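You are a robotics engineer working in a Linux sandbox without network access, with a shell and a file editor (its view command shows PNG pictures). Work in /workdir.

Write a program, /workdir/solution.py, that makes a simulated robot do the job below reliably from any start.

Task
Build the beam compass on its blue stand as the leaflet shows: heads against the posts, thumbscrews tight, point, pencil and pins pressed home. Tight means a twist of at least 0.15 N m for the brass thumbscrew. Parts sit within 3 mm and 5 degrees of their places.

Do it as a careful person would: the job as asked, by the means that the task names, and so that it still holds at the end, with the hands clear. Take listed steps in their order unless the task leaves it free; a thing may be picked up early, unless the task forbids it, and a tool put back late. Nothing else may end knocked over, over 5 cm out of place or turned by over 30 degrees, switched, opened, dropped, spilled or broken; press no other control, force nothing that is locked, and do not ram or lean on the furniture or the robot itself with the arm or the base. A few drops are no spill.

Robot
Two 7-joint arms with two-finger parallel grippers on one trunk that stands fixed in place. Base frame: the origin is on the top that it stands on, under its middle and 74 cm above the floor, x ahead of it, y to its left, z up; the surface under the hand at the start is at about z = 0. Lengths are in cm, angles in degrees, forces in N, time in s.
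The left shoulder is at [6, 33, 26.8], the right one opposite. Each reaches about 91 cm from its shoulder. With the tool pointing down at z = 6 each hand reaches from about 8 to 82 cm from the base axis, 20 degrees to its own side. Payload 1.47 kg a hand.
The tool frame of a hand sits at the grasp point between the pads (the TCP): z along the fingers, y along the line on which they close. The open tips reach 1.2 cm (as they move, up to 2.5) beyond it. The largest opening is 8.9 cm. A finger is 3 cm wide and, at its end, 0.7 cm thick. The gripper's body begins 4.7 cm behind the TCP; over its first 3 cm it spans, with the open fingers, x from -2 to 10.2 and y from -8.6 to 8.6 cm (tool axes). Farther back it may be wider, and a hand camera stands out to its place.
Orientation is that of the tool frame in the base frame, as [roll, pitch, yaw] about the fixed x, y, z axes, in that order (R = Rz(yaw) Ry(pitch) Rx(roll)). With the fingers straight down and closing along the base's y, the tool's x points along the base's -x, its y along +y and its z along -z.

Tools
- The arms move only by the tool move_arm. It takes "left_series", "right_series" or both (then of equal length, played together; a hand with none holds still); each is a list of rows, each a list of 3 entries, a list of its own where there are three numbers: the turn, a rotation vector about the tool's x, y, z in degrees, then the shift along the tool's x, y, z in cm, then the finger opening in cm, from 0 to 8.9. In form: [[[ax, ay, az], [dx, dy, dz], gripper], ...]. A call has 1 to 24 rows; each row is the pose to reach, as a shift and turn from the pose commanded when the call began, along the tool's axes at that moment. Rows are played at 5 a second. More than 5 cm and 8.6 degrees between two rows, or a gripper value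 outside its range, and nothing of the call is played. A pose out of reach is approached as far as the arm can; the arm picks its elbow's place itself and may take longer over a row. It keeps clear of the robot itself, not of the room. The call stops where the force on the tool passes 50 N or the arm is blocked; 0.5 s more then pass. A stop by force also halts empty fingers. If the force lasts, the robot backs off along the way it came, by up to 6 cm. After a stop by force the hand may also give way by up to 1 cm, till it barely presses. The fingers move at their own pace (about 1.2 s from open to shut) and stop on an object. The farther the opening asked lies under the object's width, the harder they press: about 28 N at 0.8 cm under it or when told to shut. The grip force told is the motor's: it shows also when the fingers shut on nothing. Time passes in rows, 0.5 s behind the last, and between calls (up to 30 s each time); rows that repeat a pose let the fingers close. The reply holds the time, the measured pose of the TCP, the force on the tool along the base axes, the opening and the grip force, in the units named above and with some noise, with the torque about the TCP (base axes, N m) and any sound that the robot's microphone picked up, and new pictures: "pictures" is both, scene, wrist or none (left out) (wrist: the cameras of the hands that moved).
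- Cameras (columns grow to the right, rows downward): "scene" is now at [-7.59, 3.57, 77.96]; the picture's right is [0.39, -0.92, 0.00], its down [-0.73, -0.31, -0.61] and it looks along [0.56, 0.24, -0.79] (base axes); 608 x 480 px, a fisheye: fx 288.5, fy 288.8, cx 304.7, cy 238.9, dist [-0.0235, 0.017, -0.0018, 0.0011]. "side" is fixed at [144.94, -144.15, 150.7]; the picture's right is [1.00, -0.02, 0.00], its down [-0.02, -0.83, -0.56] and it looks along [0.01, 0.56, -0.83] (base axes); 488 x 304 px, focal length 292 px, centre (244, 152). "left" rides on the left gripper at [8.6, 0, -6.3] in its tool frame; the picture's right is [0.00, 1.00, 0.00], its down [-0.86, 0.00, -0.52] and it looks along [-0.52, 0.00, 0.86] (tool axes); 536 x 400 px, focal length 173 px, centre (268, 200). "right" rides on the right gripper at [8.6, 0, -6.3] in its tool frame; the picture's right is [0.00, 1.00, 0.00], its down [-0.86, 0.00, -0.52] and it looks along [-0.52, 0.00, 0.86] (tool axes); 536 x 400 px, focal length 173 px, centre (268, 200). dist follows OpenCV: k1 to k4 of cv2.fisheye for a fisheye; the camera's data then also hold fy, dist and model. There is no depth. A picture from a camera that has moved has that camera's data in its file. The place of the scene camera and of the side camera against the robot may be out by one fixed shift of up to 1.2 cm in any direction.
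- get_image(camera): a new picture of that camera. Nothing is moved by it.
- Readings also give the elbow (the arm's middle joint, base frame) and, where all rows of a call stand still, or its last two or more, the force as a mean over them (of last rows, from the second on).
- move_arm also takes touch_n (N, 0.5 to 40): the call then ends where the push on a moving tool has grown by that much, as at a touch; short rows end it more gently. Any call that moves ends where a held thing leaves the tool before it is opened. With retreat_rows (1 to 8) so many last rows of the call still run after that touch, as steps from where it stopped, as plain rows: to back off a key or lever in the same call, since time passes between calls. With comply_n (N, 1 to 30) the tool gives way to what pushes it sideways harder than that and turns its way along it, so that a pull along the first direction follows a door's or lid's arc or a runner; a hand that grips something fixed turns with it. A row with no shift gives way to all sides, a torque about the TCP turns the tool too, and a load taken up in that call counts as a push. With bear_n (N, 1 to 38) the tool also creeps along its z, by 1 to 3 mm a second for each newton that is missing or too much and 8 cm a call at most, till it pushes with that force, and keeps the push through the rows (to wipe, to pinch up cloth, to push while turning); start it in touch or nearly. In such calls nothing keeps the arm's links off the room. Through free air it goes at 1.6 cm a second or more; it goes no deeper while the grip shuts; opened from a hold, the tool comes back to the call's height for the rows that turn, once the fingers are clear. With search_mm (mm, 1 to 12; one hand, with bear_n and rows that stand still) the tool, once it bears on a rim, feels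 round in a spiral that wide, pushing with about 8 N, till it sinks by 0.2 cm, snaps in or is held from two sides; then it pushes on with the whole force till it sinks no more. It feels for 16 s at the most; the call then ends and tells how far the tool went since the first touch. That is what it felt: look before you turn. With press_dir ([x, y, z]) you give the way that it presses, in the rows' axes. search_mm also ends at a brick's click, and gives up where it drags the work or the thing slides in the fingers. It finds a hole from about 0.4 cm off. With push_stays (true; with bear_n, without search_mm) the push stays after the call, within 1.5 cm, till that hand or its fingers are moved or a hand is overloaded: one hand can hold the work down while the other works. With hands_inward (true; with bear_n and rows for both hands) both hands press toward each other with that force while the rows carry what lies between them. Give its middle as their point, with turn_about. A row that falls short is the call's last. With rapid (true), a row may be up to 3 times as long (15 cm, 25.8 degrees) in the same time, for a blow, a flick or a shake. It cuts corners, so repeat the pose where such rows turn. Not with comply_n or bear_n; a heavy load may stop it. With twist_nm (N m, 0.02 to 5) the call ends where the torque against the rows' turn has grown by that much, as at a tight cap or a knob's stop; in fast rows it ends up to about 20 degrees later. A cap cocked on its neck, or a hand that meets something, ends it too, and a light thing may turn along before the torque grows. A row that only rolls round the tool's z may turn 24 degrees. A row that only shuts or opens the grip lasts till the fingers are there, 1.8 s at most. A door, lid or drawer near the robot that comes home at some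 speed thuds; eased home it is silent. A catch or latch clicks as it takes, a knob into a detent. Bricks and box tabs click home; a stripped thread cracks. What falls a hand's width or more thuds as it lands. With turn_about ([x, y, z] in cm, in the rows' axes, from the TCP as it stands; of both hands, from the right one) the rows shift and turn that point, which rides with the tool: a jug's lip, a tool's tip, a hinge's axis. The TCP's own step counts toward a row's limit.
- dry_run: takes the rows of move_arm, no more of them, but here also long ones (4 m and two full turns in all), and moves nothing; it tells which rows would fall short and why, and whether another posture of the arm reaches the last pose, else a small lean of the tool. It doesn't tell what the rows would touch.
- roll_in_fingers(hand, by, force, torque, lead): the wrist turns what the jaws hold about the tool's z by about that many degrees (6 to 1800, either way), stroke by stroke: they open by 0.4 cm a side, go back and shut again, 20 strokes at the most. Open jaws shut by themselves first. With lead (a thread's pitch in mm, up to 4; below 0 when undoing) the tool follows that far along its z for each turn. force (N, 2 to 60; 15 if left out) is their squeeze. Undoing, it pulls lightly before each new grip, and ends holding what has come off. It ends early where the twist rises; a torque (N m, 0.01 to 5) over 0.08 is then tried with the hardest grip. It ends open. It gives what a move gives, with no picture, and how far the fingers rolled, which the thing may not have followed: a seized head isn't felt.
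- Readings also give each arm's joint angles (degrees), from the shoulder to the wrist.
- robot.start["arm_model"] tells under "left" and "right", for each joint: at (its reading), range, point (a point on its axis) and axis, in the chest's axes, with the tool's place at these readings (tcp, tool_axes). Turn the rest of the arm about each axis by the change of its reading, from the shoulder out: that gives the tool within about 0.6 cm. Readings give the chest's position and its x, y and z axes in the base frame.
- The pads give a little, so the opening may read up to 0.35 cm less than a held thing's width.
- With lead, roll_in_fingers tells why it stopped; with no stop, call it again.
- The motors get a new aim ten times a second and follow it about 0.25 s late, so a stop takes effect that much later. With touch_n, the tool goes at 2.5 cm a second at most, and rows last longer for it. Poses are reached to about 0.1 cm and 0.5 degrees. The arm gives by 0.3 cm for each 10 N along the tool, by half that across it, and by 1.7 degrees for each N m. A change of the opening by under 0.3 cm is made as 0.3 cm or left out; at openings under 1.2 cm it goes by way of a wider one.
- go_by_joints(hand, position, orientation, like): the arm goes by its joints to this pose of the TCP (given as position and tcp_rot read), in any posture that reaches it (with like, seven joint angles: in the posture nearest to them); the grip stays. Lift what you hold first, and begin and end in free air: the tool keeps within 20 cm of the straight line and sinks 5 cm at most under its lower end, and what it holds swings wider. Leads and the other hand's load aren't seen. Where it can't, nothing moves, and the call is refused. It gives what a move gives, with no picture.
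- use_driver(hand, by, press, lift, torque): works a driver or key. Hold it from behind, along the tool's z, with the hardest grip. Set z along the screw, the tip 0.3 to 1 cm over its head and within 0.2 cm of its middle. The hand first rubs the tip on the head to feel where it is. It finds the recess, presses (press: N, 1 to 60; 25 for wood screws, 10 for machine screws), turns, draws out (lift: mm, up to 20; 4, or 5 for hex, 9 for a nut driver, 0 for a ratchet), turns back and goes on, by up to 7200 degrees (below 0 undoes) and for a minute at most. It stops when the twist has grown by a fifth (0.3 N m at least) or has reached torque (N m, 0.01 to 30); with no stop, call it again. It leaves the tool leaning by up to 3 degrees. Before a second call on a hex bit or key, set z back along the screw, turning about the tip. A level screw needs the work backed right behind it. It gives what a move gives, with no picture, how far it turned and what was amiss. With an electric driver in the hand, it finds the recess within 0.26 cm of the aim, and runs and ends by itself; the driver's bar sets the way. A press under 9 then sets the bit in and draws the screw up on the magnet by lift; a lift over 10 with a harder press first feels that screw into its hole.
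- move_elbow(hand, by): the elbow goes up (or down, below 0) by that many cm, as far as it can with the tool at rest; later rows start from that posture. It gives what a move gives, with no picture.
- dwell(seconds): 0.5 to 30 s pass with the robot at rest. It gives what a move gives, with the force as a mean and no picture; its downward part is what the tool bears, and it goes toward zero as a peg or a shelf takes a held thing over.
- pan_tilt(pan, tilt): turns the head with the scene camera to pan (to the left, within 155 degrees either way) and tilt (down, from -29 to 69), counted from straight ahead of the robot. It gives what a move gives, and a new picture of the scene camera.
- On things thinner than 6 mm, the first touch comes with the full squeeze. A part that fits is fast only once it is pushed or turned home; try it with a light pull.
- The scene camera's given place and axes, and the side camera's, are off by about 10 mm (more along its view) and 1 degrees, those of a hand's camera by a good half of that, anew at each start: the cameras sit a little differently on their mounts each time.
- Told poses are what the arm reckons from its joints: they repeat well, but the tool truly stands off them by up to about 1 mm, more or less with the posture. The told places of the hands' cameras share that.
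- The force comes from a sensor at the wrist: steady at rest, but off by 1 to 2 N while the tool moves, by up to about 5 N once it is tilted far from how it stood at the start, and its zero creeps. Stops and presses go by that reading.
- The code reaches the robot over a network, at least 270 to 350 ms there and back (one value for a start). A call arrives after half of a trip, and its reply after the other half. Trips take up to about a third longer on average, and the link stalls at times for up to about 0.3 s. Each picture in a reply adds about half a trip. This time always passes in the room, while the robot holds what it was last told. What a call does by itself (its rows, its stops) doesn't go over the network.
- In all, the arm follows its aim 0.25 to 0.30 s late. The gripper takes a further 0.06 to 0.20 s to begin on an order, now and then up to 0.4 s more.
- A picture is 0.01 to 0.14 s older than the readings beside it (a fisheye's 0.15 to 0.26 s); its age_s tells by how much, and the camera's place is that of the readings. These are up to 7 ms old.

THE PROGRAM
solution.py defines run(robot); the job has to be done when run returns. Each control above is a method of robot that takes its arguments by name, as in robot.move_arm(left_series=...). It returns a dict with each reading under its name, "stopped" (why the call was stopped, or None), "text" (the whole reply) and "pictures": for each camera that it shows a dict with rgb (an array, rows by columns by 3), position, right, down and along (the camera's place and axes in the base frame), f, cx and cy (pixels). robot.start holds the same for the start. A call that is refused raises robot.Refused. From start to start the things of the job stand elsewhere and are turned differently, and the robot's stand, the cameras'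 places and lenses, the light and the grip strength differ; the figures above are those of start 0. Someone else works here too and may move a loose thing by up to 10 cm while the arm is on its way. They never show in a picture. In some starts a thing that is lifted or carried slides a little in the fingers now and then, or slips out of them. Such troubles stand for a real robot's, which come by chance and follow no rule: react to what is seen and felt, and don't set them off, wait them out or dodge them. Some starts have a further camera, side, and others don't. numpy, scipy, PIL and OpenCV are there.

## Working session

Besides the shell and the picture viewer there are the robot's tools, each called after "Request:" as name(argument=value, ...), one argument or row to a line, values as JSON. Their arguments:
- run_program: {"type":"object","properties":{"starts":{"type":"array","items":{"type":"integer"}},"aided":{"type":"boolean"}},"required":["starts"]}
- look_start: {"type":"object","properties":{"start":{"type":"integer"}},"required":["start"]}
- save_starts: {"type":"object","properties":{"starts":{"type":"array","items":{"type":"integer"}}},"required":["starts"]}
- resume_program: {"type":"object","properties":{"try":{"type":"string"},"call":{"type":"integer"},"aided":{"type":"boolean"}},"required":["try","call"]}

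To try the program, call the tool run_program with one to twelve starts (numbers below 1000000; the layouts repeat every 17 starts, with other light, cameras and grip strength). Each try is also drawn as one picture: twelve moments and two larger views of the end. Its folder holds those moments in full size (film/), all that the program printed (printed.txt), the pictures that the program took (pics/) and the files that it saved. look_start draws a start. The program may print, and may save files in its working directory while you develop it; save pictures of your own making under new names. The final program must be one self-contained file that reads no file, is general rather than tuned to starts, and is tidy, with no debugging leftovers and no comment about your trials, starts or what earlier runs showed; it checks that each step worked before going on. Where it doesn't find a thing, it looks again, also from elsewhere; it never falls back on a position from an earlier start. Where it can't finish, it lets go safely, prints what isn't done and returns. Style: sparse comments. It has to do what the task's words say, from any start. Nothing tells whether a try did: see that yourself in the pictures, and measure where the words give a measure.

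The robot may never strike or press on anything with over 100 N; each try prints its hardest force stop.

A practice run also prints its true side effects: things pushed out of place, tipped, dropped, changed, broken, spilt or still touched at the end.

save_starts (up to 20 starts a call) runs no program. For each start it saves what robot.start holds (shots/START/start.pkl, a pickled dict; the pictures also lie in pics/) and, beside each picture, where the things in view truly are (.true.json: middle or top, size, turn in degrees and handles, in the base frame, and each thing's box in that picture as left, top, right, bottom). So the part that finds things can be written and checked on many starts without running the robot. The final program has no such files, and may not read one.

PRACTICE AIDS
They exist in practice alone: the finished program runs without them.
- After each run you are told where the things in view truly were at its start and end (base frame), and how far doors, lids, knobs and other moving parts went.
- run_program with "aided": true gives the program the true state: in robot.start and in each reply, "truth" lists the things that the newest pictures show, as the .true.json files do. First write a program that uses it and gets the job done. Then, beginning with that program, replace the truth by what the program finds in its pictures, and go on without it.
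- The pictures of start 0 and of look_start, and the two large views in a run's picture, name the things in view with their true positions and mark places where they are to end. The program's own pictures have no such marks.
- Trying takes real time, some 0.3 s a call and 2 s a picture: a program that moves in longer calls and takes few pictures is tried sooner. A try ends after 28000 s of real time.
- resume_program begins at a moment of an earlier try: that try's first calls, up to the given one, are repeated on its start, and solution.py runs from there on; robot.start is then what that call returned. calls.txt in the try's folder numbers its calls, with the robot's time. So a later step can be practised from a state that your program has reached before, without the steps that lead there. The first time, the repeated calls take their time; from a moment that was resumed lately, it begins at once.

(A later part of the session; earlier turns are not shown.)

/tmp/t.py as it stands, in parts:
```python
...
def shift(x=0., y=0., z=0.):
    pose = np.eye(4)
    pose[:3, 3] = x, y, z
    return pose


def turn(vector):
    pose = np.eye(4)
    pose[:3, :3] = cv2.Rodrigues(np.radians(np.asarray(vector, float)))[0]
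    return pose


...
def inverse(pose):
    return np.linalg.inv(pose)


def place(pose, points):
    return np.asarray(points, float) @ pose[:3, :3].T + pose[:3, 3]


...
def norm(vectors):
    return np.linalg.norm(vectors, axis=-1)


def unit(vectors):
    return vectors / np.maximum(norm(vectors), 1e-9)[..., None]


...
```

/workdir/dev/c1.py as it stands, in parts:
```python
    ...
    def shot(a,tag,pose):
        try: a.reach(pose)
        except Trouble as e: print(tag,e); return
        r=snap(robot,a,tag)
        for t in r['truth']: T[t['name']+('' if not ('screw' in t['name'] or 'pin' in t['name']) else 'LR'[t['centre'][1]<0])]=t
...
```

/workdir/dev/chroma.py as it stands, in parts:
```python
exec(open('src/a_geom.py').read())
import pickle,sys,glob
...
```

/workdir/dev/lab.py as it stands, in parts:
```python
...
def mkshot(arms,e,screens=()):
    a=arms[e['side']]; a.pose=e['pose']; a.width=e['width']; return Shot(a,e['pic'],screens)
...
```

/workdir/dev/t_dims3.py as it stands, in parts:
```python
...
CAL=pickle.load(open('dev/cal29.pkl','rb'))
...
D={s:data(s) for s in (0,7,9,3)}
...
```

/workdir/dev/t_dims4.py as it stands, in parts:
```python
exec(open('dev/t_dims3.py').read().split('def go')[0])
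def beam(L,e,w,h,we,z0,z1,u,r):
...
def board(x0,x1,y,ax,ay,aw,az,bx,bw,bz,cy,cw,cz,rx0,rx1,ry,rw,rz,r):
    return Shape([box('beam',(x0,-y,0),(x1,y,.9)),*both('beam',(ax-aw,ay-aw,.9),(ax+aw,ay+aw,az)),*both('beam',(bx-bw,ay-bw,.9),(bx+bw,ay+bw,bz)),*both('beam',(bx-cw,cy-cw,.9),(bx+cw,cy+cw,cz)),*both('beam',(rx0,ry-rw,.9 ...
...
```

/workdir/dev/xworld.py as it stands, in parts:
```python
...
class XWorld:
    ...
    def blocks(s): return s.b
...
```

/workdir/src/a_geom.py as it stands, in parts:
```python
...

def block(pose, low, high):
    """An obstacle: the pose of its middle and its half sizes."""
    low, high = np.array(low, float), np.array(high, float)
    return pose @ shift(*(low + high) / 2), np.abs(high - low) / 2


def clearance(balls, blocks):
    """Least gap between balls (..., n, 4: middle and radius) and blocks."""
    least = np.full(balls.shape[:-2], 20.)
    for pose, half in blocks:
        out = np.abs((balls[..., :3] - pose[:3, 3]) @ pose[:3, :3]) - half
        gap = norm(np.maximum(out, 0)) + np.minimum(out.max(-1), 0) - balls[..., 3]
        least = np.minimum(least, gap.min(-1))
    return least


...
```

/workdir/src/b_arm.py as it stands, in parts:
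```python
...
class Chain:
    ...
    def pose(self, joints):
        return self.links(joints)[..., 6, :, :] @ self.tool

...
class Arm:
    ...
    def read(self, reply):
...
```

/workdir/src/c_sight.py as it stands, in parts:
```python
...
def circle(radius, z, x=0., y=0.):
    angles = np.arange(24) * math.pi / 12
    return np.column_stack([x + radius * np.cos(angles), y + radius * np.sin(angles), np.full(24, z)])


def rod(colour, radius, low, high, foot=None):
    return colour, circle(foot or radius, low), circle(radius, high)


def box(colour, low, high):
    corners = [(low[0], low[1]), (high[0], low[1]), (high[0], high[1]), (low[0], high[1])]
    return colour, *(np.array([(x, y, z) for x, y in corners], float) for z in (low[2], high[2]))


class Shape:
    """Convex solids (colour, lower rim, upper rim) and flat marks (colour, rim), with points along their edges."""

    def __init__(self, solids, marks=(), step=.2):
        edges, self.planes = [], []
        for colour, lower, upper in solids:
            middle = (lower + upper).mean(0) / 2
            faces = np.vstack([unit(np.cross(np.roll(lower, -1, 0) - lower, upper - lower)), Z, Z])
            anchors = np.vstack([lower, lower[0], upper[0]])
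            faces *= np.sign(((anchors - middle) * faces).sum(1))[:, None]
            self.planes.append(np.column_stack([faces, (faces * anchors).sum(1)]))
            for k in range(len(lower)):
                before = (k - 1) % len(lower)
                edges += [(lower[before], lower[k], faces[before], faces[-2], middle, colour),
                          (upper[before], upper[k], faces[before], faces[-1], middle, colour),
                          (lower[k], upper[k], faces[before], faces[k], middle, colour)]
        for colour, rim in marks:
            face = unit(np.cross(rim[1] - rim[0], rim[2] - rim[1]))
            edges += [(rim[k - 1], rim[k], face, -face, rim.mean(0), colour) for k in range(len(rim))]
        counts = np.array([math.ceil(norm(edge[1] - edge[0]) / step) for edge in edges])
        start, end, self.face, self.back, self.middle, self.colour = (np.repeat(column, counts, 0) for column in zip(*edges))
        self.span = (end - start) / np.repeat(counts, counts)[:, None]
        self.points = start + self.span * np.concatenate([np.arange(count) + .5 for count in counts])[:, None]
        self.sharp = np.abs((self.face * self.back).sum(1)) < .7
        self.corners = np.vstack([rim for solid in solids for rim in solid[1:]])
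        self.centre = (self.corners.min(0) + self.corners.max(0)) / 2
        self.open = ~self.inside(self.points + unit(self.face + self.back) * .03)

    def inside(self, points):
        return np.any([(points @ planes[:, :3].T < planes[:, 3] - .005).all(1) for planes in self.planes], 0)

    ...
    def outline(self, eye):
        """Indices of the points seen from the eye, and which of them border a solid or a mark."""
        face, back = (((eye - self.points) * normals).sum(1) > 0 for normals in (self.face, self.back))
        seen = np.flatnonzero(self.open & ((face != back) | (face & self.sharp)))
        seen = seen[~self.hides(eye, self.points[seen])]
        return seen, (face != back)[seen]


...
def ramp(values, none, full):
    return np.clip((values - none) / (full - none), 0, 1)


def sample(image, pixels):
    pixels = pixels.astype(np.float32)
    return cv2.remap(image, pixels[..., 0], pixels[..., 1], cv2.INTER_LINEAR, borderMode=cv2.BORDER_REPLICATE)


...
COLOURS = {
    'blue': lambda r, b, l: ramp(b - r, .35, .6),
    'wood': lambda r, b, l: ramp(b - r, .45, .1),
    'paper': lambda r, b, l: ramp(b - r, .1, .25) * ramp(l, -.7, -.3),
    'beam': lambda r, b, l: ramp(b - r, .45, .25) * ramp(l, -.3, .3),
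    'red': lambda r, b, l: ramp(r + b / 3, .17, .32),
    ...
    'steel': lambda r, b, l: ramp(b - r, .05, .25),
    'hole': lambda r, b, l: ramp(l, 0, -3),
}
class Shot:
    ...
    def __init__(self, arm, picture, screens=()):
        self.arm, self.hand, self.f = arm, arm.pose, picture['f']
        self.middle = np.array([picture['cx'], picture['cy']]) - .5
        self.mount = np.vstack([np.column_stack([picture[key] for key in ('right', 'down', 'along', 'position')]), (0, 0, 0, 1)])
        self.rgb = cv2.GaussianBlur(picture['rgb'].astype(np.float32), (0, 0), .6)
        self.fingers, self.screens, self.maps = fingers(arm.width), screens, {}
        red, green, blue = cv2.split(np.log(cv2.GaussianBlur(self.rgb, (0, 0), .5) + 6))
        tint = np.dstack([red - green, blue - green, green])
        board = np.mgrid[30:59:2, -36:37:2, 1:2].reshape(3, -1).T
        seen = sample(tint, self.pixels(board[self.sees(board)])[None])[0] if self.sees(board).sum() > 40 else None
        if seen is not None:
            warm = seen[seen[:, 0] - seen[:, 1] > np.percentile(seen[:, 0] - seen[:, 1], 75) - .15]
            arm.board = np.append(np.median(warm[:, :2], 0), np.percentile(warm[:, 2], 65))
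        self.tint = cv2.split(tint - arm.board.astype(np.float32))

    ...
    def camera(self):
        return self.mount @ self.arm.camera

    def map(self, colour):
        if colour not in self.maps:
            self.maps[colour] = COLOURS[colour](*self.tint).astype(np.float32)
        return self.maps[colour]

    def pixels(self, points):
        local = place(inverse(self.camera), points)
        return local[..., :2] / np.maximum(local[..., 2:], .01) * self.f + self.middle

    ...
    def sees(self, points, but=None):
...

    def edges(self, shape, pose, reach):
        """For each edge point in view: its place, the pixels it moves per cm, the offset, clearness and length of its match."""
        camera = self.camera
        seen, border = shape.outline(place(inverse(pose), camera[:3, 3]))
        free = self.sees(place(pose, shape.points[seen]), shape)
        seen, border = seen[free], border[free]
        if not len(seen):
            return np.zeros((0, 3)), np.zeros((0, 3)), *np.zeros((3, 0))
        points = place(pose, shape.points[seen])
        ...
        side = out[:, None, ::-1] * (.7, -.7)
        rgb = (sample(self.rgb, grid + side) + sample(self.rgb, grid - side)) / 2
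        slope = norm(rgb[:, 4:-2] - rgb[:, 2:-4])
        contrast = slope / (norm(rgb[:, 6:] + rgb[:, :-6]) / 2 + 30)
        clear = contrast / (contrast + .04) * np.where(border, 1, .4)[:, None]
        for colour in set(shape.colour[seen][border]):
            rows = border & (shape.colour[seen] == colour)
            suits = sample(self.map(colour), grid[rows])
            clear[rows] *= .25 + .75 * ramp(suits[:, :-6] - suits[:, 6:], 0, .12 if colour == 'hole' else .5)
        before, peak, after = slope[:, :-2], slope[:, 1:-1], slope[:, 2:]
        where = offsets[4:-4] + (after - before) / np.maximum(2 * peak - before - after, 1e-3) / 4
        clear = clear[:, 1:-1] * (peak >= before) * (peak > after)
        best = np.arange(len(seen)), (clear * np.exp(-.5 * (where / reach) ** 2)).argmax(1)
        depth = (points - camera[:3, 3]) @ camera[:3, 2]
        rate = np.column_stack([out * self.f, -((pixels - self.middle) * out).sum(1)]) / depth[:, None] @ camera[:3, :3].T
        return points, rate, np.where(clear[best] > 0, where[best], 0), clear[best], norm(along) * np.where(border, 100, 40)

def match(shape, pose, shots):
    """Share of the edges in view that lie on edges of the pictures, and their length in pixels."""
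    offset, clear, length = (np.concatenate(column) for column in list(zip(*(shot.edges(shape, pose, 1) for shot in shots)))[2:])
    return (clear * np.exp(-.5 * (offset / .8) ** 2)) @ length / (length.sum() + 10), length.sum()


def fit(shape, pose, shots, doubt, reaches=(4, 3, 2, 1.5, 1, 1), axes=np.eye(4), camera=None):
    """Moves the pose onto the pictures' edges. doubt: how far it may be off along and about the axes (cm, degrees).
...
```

View /workdir/d/o.png

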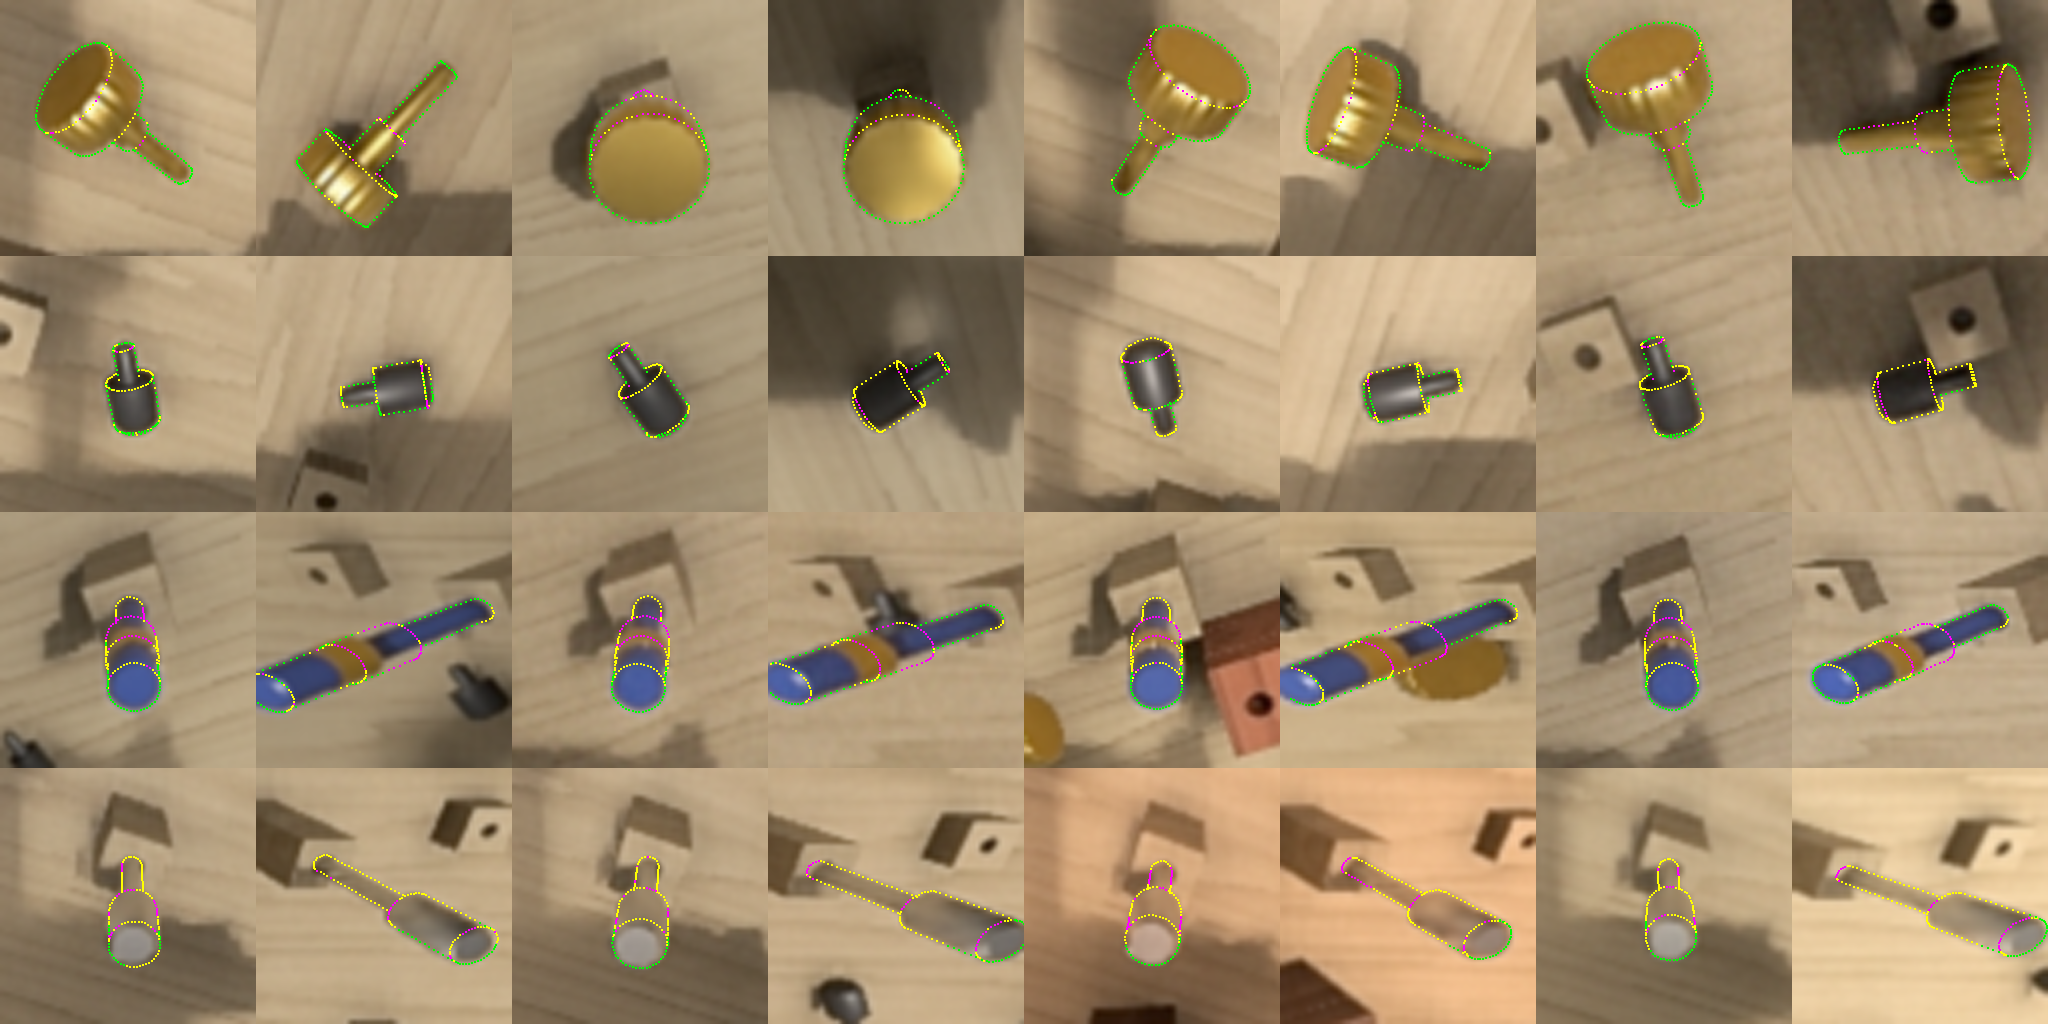

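```bash
cd /workdir && python3 - <<'E'
s=open('src/c_sight.py').read()
s=s.replace("""            faces = np.vstack([unit(np.cross(np.roll(lower, -1, 0) - lower, upper - lower)), Z, Z])
""","""            faces = np.vstack([unit(np.cross(np.roll(lower, -1, 0) - lower, upper - lower)), facing(lower), facing(upper)])
""")
s=s.replace("""            face = unit(np.cross(rim[1] - rim[0], rim[2] - rim[1]))
            edges += [(rim[k - 1], rim[k], face, -face, rim.mean(0), colour) for k in range(len(rim))]
""","""            edges += [(rim[k - 1], rim[k], facing(rim), -facing(rim), rim.mean(0), colour) for k in range(len(rim))]
""")
s=s.replace("""class Shape:
""","""def facing(rim):
    return unit(np.cross(rim[1] - rim[0], rim[2] - rim[1]))


class Shape:
""")
open('src/c_sight.py','w').write(s)
E
python3 dev/t_dims4.py
```

```text
0 left [-0.1  -0.05  0.02] (np.float64(0.44061318338896266), np.float64(4209.934294544713))
0 right [ 0.18  0.13 -0.04] (np.float64(0.44105432560983393), np.float64(5216.044685431236))
7 left [-0.1  -0.09  0.01] (np.float64(0.42467060622767355), np.float64(5034.29118283422))
7 right [-0.01 -0.02  0.02] (np.float64(0.492361577995725), np.float64(4945.178597546861))
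9 left [ 0.05  0.07 -0.04] (np.float64(0.4533993462581809), np.float64(4324.060706778758))
9 right [ 0.03 -0.13 -0.01] (np.float64(0.3684993655061161), np.float64(4996.018920182345))
3 left [-0.08  0.02  0.02] (np.float64(0.4726606409142712), np.float64(5016.219304728291))
3 right [ 0.12 -0.05  0.03] (np.float64(0.4659141324708696), np.float64(4323.7275009466075))
L=16.202±0.013  e=15.844±0.011  w=0.601±0.001  h=1.801±0.009  we=0.336±0.017  z0=0.252±0.052  z1=1.539±0.019  u=14.797±0.010  r=0.234±0.004
x0=-10.456±0.012  x1=21.448±0.012  y=41.953±0.009  ax=-0.510±0.012  ay=30.993±0.008  aw=0.870±0.003  az=2.511±0.006  bx=9.485±0.012  bw=0.839±0.003  bz=1.915±0.006  cy=22.996±0.009  cw=0.901±0.003  cz=4.286±0.009  rx0=13.490±0.025  rx1=16.475±0.020  ry=8.048±0.011  rw=0.329±0.011  rz=1.792±0.016  r=0.283±0.002
```

View /workdir/d/o.png

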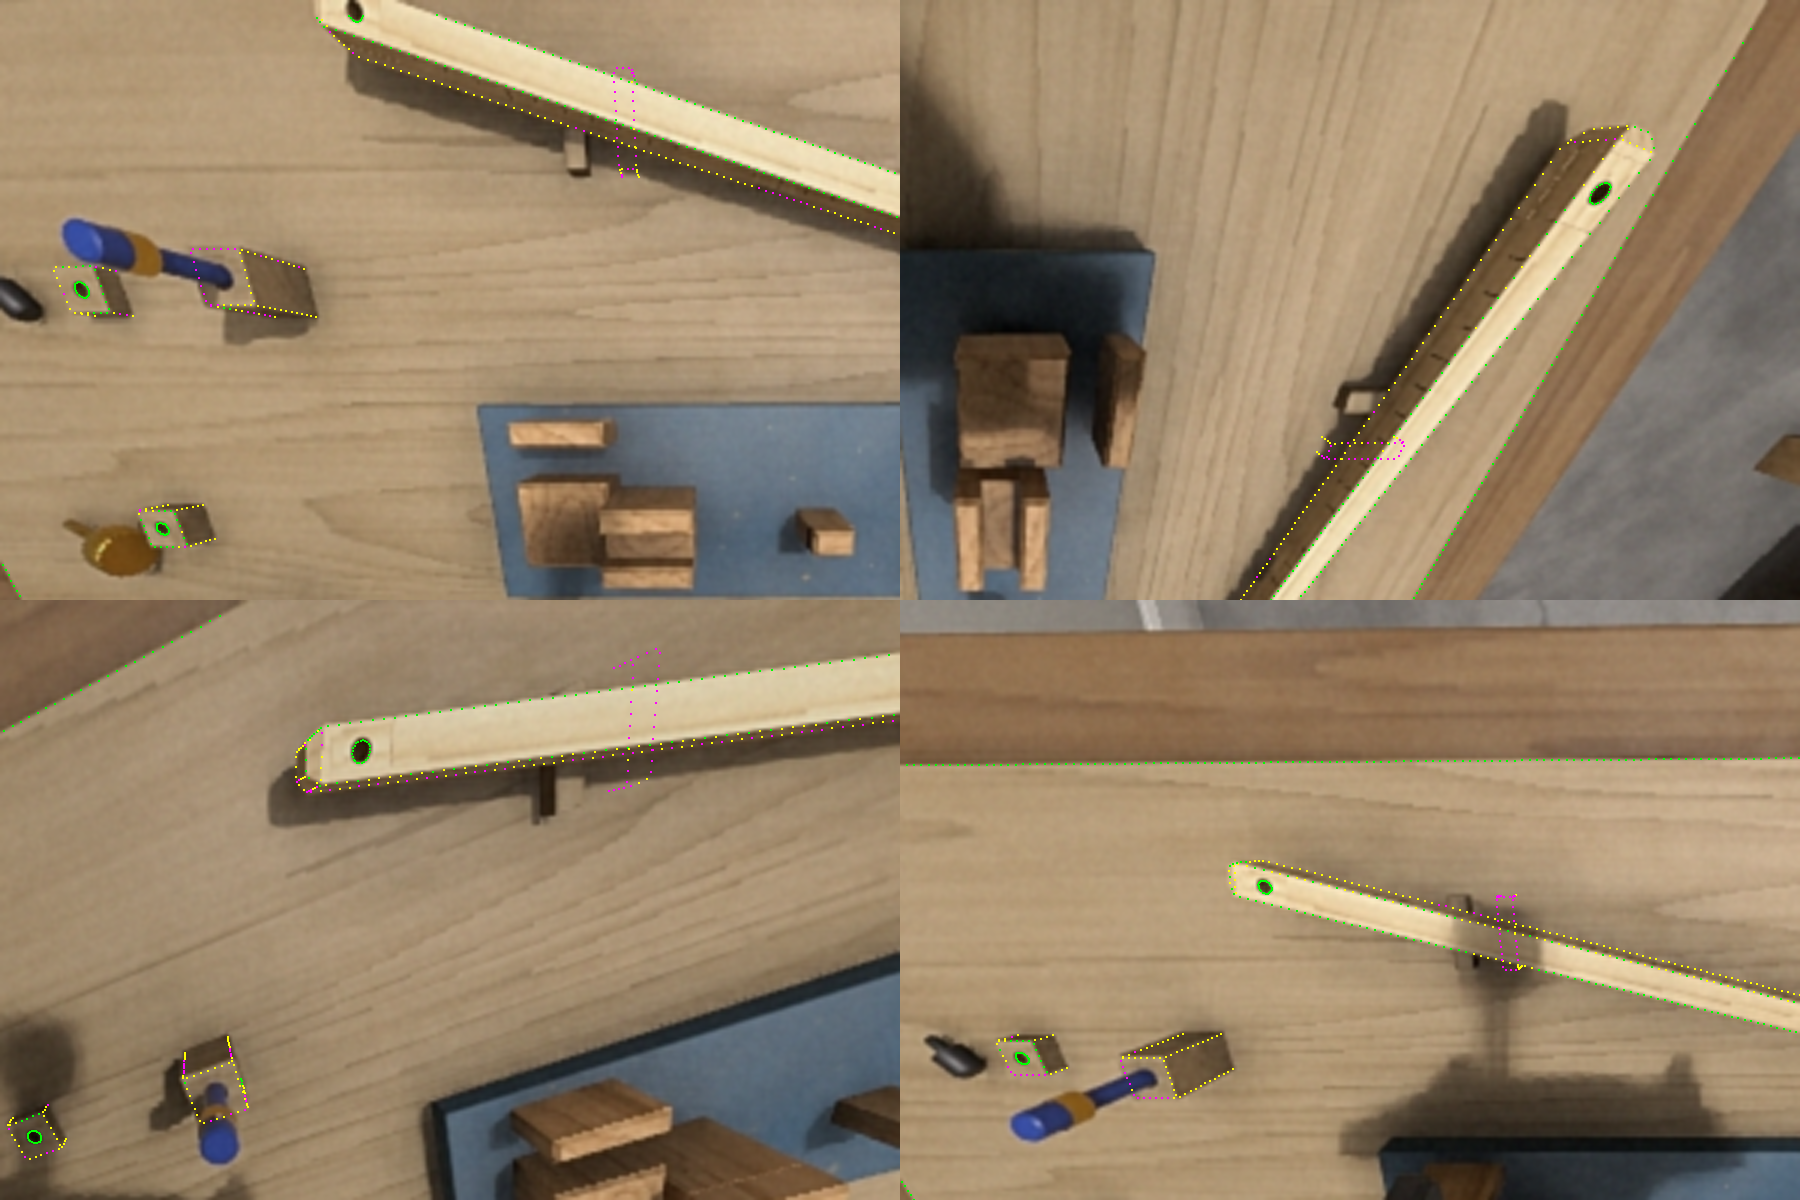

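```bash
cd /workdir && cat > src/d_things.py <<'E'
# ---------------------------------------------------------------- the things

def pair(colour, low, high):
    return [box(colour, np.multiply(low, (1, side, 1)), np.multiply(high, (1, side, 1))) for side in (-1, 1)]


def window(half, y, low, high):
    return np.array([(-half, y, low), (half, y, low), (half, y, high), (-half, y, high)])


def head_shape(colour, bore):
    return Shape([box(colour, (-1.39, -1.49, 0), (3.89, 1.49, 3.6))],
                 [('brass', circle(.56, 3.6)), ('hole', circle(.28, 3.6)), ('hole', circle(bore, 3.6, 2.8)), ('hole', circle(bore, 0, 2.8)),
                  *(('hole', window(.65, side * 1.49, .75, 2.65)) for side in (-1, 1))], .25)


# The stand's frame lies on the table under the key, with y along the beam; the board's frame is alike.
STAND = Shape([box('blue', (-4, -15, 1.3), (5, 15, 2.63)), box('wood', (-.49, -.86, 2.63), (.49, .86, 6.92)),
               *pair('wood', (-1.49, 5.5, 2.63), (1.49, 8.95, 6.64)), *pair('wood', (.63, 5.5, 6.64), (1.49, 8.95, 8.01)),
               *pair('wood', (-1.49, 5.5, 6.64), (-.63, 8.95, 8.01)), *pair('wood', (-1.4, 8.95, 2.63), (2.1, 12.6, 5.63)),
               *pair('wood', (3.51, 8.95, 2.63), (4.38, 12.6, 5.6))], step=.4)
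HOLDERS = [(-.5, 31, 2.5), (9.5, 31, 1.9), (9.5, 23, 4.3)]
BOARD = Shape([box('pale', (-10.5, -42, 0), (21.5, 42, .9)), *pair('pale', (13.5, 9.7, .9), (16.5, 10.3, 1.8)),
               *(solid for x, y, z in HOLDERS for solid in pair('pale', (x - .88, y - .88, .9), (x + .88, y + .88, z)))], step=.8)
LEAFLET = Shape([box('paper', (-.3, -21, 0), (0, 21, 29.7))], step=1)
BEAM = Shape([box('pale', (-.6, -15.85, 0), (.6, 15.85, 1.8)),
              *(('pale', window(.6, side * 15.85, 0, 1.8), window(.34, side * 16.2, .25, 1.55)) for side in (-1, 1))],
             [('hole', circle(.24, 1.8, 0, side * 14.8)) for side in (-1, 1)], .4)
RED_HEAD, DARK_HEAD = head_shape('red', .39), head_shape('dark', .29)
SCREW = Shape([rod('brass', .27, .04, 2.05), rod('brass', .44, 2.05, 3.15), rod('brass', 1.2, 3.15, 4.17)])
PIN = Shape([rod('black', .25, 0, .87), rod('black', .58, .87, 2), rod('black', .4, 2, 2.18, .58)])
POINT = Shape([rod('steel', .26, 0, .8, .04), rod('steel', .26, .8, 6.25), rod('steel', .58, 6.25, 8)])
PENCIL = Shape([rod('wood', .35, 0, 1, .04), rod('pencil', .35, 1, 6.2), rod('brass', .59, 6.2, 6.9), rod('pencil', .54, 6.9, 8)])


E
sed -i "s/    'beam': lambda/    'pale': lambda/" src/c_sight.py
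cat > dev/t_col.py <<'E'
exec(open('dev/t_dims3.py').read().split('def go')[0])
S={}
def add(n,shot,P):
    P=P[shot.sees(P)]
    if len(P): S.setdefault(n,[]).append(np.stack([sample(t,shot.pixels(P)[None])[0] for t in shot.tint],-1))
rng=np.random.default_rng(0)
for s,(log,T,arms) in D.items():
  for side in arms:
    es=[e for e in log if e['side']==side]; shots=[mkshot(arms,e) for e in es]; St=CAL[s,side][1]; poses={}
    for n,t in T.items():
        c=t['centre']; mine=[x for x,e in zip(shots,es) if e['tag']==n]
        if not mine or (s==7 and 'dark' in n): continue
        if 'head' in n: sh=RED_HEAD if 'red' in n else DARK_HEAD; st=[shift(*c)@turn(Z*(t['yaw']-90))@shift(-1.25,0,-1.8)]
        else:
            sh=SCREW if 'screw' in n else PIN if 'pin' in n else POINT if 'steel' in n else PENCIL
            st=[shift(*c)@turn(Z*y)@turn(Y*t['tilt'])@shift(*-sh.centre) for y in range(0,360,30)]
        ps=[fit(sh,p,mine,(.3,.3,.1,1,1,15)) for p in st]; poses[n]=sh,max(ps,key=lambda p:match(sh,p,mine)[0])
    for x in shots:
        x.screens=list(poses.values())+[(STAND,St)]
        for n,(sh,p) in poses.items():
            seen,border=sh.outline(place(inverse(p),x.camera[:3,3])); seen=seen[border&(sh.colour[seen]==sh.colour[0 if sh is not PENCIL else -1])]
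            if norm(x.camera[:3,3]-p[:3,3])>36: continue
            P=place(p,sh.points[seen]*.6+sh.middle[seen]*.4)[::4]; P=P[x.sees(P,sh)]
            if len(P): S.setdefault(sh.colour[0 if sh is not PENCIL else -1],[]).append(np.stack([sample(t,x.pixels(P)[None])[0] for t in x.tint],-1))
        add('board',x,place(St,rng.uniform((-10,-41,.95),(10,41,.95),(300,3)))); add('table',x,place(St,rng.uniform((-10,-60,0),(10,-44,0),(100,3))));add('table',x,place(St,rng.uniform((-10,44,0),(10,60,0),(100,3))))
        add('plate',x,place(St,rng.uniform((-3.6,-14.6,2.7),(4.6,14.6,2.7),(200,3))))
        for k in (-1,1): add('wood',x,place(St,rng.uniform((-1.2,9.2*k,5.7),(1.9,12.4*k,5.7),(30,3)) if k>0 else rng.uniform((-1.55,-8.7,3),(-1.55,-5.7,7.5),(30,3))))
        add('paper',x,place(shift(26.8,0,0)@turn(Y*-30),rng.uniform((0,-17,3),(0,17,25),(100,3))))
S={n:np.vstack(v) for n,v in S.items()}; pickle.dump(S,open('dev/colours.pkl','wb'))
cols=dict(board=(120,120,120),table=(40,80,120),wood=(0,140,255),plate=(255,160,60),paper=(255,255,255),red=(0,0,255),dark=(200,0,200),brass=(0,255,255),black=(0,255,0),pencil=(255,0,0),steel=(255,255,0))
im=np.zeros((900,1800,3),'u1')
for n,c in cols.items():
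    v=S[n]; print(n,len(v),*np.percentile(v,(5,25,50,75,95),axis=0).T); v=v[rng.permutation(len(v))[:1500]]
    for r,b,l in v:
        cv2.circle(im,(int(400+r*600),int(450-b*400)),1,c,-1); cv2.circle(im,(int(1350+(b-r)*400),int(200-l*250)),1,c,-1)
for a in np.arange(-1,1.1,.2):
    cv2.putText(im,'%.1f'%a,(int(400+a*600),890),0,.4,(255,255,255)); cv2.putText(im,'%.1f'%a,(0,int(450-a*400)),0,.4,(255,255,255)); cv2.putText(im,'%.1f'%a,(int(1350+a*400),890),0,.4,(255,255,255))
for a in np.arange(-2.5,.6,.5): cv2.putText(im,'%.1f'%a,(905,int(200-a*250)),0,.4,(255,255,255))
cv2.imwrite('d/o.png',im)
E
python3 dev/t_col.py
```

```text
board 16849 [-0.02 -0.01  0.    0.01  0.05] [-0.05 -0.02 -0.    0.01  0.04] [-0.84 -0.21 -0.05  0.    0.06]
table 5825 [0.06 0.08 0.09 0.11 0.12] [-0.12 -0.09 -0.08 -0.06 -0.04] [-0.91 -0.49 -0.38 -0.27 -0.18]
wood 1786 [0.02 0.08 0.09 0.11 0.14] [-0.14 -0.11 -0.09 -0.07 -0.01] [-0.91 -0.37 -0.04  0.04  0.11]
plate 8807 [-0.35 -0.31 -0.29 -0.25 -0.11] [0.22 0.33 0.35 0.37 0.4 ] [-1.09 -0.61 -0.4  -0.31 -0.23]
paper 2416 [-0.27 -0.14 -0.11 -0.09  0.01] [0.08 0.17 0.2  0.22 0.26] [-0.8  -0.16  0.28  0.36  0.42]
red 1246 [0.27 0.37 0.41 0.47 0.54] [-0.32 -0.2  -0.11 -0.05  0.  ] [-1.88 -1.31 -0.94 -0.48 -0.36]
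dark 862 [0.08 0.11 0.14 0.19 0.26] [-0.22 -0.1   0.01  0.05  0.09] [-2.18 -1.51 -1.03 -0.67 -0.51]
brass 1871 [-0.02  0.1   0.13  0.17  0.22] [-0.91 -0.73 -0.59 -0.45 -0.21] [-1.14 -0.77 -0.62 -0.47 -0.06]
black 1370 [-0.11 -0.07 -0.03  0.    0.04] [-0.03  0.04  0.1   0.18  0.24] [-1.7  -1.27 -1.05 -0.82 -0.51]
pencil 887 [-0.37 -0.17 -0.04  0.01  0.09] [-0.15  0.04  0.39  0.61  0.87] [-1.53 -1.2  -0.91 -0.53 -0.12]
steel 1192 [-0.12 -0.01  0.02  0.08  0.12] [-0.19 -0.12 -0.01  0.03  0.23] [-1.09 -0.85 -0.47 -0.32 -0.  ]
```

View /workdir/d/o.png

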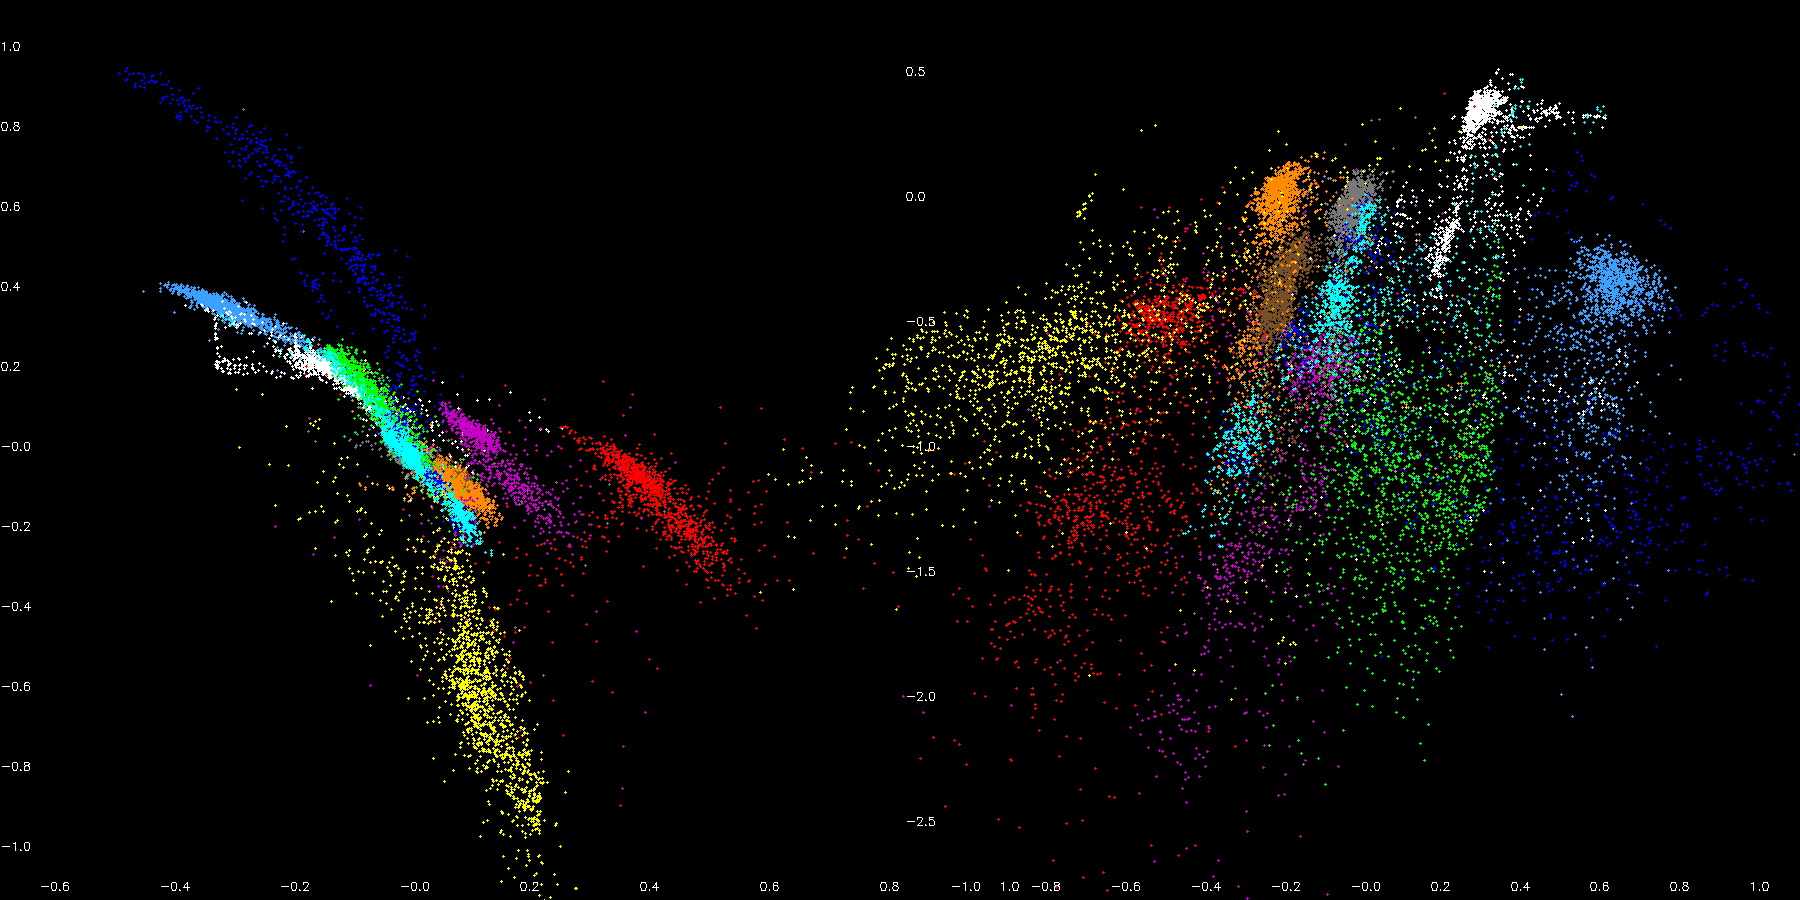

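```bash
cd /workdir && python3 - <<'E'
import re
s=open('src/c_sight.py').read()
a=s.index("    'blue': lambda"); b=s.index("    'hole': lambda")
s=s[:a]+"""    'blue': lambda r, b, l: ramp(b - r, .25, .55),
    'wood': lambda r, b, l: ramp(b - r, .45, .1),
    'paper': lambda r, b, l: ramp(b - r, 0, .2),
    'pale': lambda r, b, l: ramp(l, -1.2, .6) * ramp(b - r, .6, .35) * 2.5,
    'red': lambda r, b, l: ramp(r + b / 2, .15, .3),
    'dark': lambda r, b, l: ramp(r + .7 * b - .04 * l, .05, .13) * ramp(r + b / 2, .33, .23) * ramp(r, -.05, .05) * ramp(l, -.1, -.4),
    'brass': lambda r, b, l: ramp(b + r, -.06, -.3),
    'black': lambda r, b, l: ramp(b - r - l / 3, 0, .6) * ramp(b - r, .55, .4) * ramp(l, -.1, -.5),
    'pencil': lambda r, b, l: ramp(r + b, .08, .3) * ramp(b, .1, .35),
    'steel': lambda r, b, l: ramp(b - r, 0, .25) * ramp(b - r, .6, .45),
    'hole': lambda r, b, l: ramp(l, .5, -3) * 4,
"""+s[s.index("}\n",b):]
s=s.replace("""ramp(suits[:, :-6] - suits[:, 6:], 0, .12 if colour == 'hole' else .5)""","""ramp(suits[:, :-6] - suits[:, 6:], 0, .4)""")
s=s.replace("""        red, green, blue = cv2.split(np.log(cv2.GaussianBlur(self.rgb, (0, 0), .5) + 6))
""","""        red, green, blue = cv2.split(cv2.GaussianBlur(np.log(picture['rgb'].astype(np.float32) + 6), (0, 0), .8))
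""")
s=s.replace("""        seen = sample(tint, self.pixels(board[self.sees(board)])[None])[0] if self.sees(board).sum() > 40 else None
        if seen is not None:
""","""        board = board[self.sees(board)]
        if len(board) > 40:
            seen = sample(tint, self.pixels(board)[None])[0]
""")
s=s.replace("""        self.corners = np.vstack""","""        self.bounds = [(np.vstack(solid[1:]).min(0), np.vstack(solid[1:]).max(0), len(solid[1]) > 4) for solid in solids]
        self.corners = np.vstack""")
s=s.replace("""    def inside(self, points):""","""    def blocks(self, pose):
        return [block(pose, *bounds) for bounds in self.bounds]

    def balls(self):
        balls = []
        for low, high, _ in self.bounds:
            half = (high - low) / 2
            axis = np.eye(3)[half.argmax()] * half
            radius = norm(half - axis)
            balls += [(*low + half + axis * share, radius) for share in np.linspace(-1, 1, int(half.max() / radius) + 2) * .8]
        return np.array(balls)

    def inside(self, points):""")
s=s.replace("""    def edges(self, shape, pose, reach):""","""    def streaks(self, colour, length, breadth, z, count):
        \"\"\"The clearest patches of this colour and size at height z on the table: (clearness, place, direction).\"\"\"
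        cell = .25
        grid = np.stack(np.meshgrid(np.arange(12, 66, cell), np.arange(-62, 62, cell), [z], indexing='ij'), -1)[:, :, 0]
        pixels = self.pixels(grid)
        inside = ((pixels >= 0) & (pixels < self.rgb.shape[1::-1])).all(-1)
        plan = sample(self.map(colour), np.clip(pixels, -1, 1e3))
        radius, gap = int(length / cell / 2) + 3, (breadth / 2 + .7) / cell
        offsets = np.mgrid[-radius:radius + 1, -radius:radius + 1].transpose(1, 2, 0) * cell
        best, heading = np.zeros(plan.shape), np.zeros(plan.shape)
        for yaw in np.linspace(0, 180, int(2 * length + 2), endpoint=False):
            axes = turn(Z * yaw)[:2, :2]
            along, across = np.abs(offsets @ axes).transpose(2, 0, 1)
            kernel = ramp(along, length / 2 + cell, length / 2) * np.exp(-4.5 * (across / breadth) ** 2)
            mean = cv2.filter2D(plan, -1, kernel / kernel.sum())
            beside = [cv2.warpAffine(mean, np.column_stack([np.eye(2), axes[::-1, 1] * gap * side]), mean.shape[::-1],
                                     borderMode=cv2.BORDER_REPLICATE) for side in (-1, 1)]
            ridge = (mean - np.maximum(*beside)) * inside
            heading[ridge > best], best = yaw, np.maximum(best, ridge)
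        peaks = (best == cv2.dilate(best, np.ones((13, 13)))) & (best > .1)
        peaks[peaks] = self.sees(grid[peaks])
        return sorted(zip(best[peaks], grid[peaks], heading[peaks]), key=lambda streak: -streak[0])[:count]

    def edges(self, shape, pose, reach):""")
open('src/c_sight.py','w').write(s)
s=open('src/a_geom.py').read()
s=s.replace('''def block(pose, low, high):
    """An obstacle: the pose of its middle and its half sizes."""
    low, high = np.array(low, float), np.array(high, float)
    return pose @ shift(*(low + high) / 2), np.abs(high - low) / 2
''','''def block(pose, low, high, round=False):
    """An obstacle, square or round about its z: the pose of its middle and its half sizes."""
    low, high = np.array(low, float), np.array(high, float)
    return pose @ shift(*(low + high) / 2), np.abs(high - low)[int(round):] / 2
''')
s=s.replace('''        out = np.abs((balls[..., :3] - pose[:3, 3]) @ pose[:3, :3]) - half
''','''        local = np.abs((balls[..., :3] - pose[:3, 3]) @ pose[:3, :3])
        out = (local if len(half) == 3 else np.stack([norm(local[..., :2]), local[..., 2]], -1)) - half
''')
open('src/a_geom.py','w').write(s)
E
cat > dev/t_str.py <<'E'
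exec(open('dev/t_dims3.py').read().split('def go')[0])
K={'compass beam':('pale',32,1.2,2.9),'red sliding head':('red',5,3.5,3.5),'dark sliding head':('dark',5,3.5,3.5),'brass thumbscrew':('brass',2.5,2.4,2.2),'black stop pin':('black',1.8,1.2,1.6)}
for s,(log,T,arms) in D.items():
  for e in log[:4]:
    x=mkshot(arms,e,[(LEAFLET,shift(26.8,T['compass leaflet']['centre'][1],.9)@turn(Y*-30))]); t0=time.time(); out=''
    for n,k in K.items():
        cs=np.array([t['centre'] for t in e['truth'] if t['name']==n] or [(0,0,0)])
        out+=' | '+k[0]+' '+' '.join('%.2f%s'%(v,'*%.1f'%norm(cs[:,:2]-p[:2]).min() if norm(cs[:,:2]-p[:2]).min()<3 else '') for v,p,y in x.streaks(*k,3))
    print(s,e['side'][0],e['tag'],out,round(time.time()-t0,1))
E
python3 dev/t_str.py
```

```text
0 l survey0  | pale 0.41*0.3 0.41 0.36 | red 0.46*0.2 0.11 | dark 0.37*1.6 0.36*1.5 0.23 | brass 0.67*1.7 0.63*1.5 0.13 | black 0.52 0.49 0.43 0.5
0 l survey1  | pale 0.27 0.26 0.24 | red 0.47*0.3 | dark 0.21 0.17 0.16 | brass 0.61*0.2 0.12 0.11 | black 0.65 0.58 0.56 0.5
0 r survey0  | pale 0.42*0.0 0.28 0.27 | red 0.59*0.8 | dark 0.46*1.4 0.27 0.23 | brass 0.56*1.2 0.35 0.34 | black 0.61 0.61 0.52 0.5
0 r survey1  | pale 0.39 0.34 0.30 | red  | dark 0.54*1.0 0.14 0.14 | brass 0.55*1.0 0.13 0.13 | black 0.50 0.49 0.49 0.5
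7 l survey0  | pale 0.40 0.34 0.34*0.3 | red 0.48*0.1 0.10 | dark 0.46*3.0 0.40*1.9 0.19 | brass 0.53*1.3 0.15 0.12 | black 0.60 0.55 0.47*0.2 0.5
7 l survey1  | pale 0.47 0.33 0.27 | red 0.47*0.3 | dark 0.24 0.17 0.15 | brass 0.52*1.0 0.16 0.13 | black 0.71 0.70 0.60 0.5
7 r survey0  | pale 0.44*2.8 0.30 0.28 | red 0.45*1.6 | dark 0.39*1.3 0.32 0.15 | brass 0.53*1.2 0.29 0.14 | black 0.39*0.3 0.38 0.38 0.5
7 r survey1  | pale 0.25 0.24 0.18 | red  | dark 0.34*0.8 0.23 0.12 | brass 0.47*1.0 0.17 0.16 | black 0.44 0.44 0.42 0.5
9 l survey0  | pale 0.39 0.38*0.6 0.38 | red 0.48*0.2 0.12 | dark 0.43*0.8 0.41*2.1 0.23 | brass 0.60*1.6 0.58*1.3 0.13 | black 0.52 0.50 0.48*0.1 0.5
9 l survey1  | pale 0.37*0.4 0.32 0.30 | red 0.49*0.8 | dark 0.15 0.15 0.14 | brass 0.48*0.8 0.36 0.26 | black 0.72 0.67 0.57 0.5
9 r survey0  | pale 0.37*0.4 0.33 0.33 | red 0.57 | dark 0.43*0.3 0.28 0.15 | brass 0.52*0.8 0.30 0.30 | black 0.62 0.60 0.57 0.5
9 r survey1  | pale 0.27 0.26 0.25 | red  | dark 0.42*0.5 0.18 0.16 | brass 0.50*0.4 0.40 0.39 | black 0.52 0.47 0.42 0.5
3 l survey0  | pale 0.41 0.37 0.34 | red 0.46*0.2 | dark 0.50*2.9 0.21 0.21 | brass 0.58*1.3 0.19 0.14 | black 0.56 0.49 0.47 0.5
3 l survey1  | pale 0.45 0.32 0.31 | red 0.49*0.4 | dark 0.16 0.15 0.15 | brass 0.50*0.8 0.25 0.23 | black 0.72 0.68 0.51 0.5
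3 r survey0  | pale 0.44*0.4 0.38 0.32 | red 0.51*3.0 | dark 0.47*0.5 0.28 0.21 | brass 0.50*1.4 0.22 0.15 | black 0.47 0.42 0.36 0.5
3 r survey1  | pale 0.25 0.23 0.22 | red  | dark 0.45*0.2 0.11 0.10 | brass 0.44*0.8 0.18 | black 0.48 0.47 0.44 0.5
```

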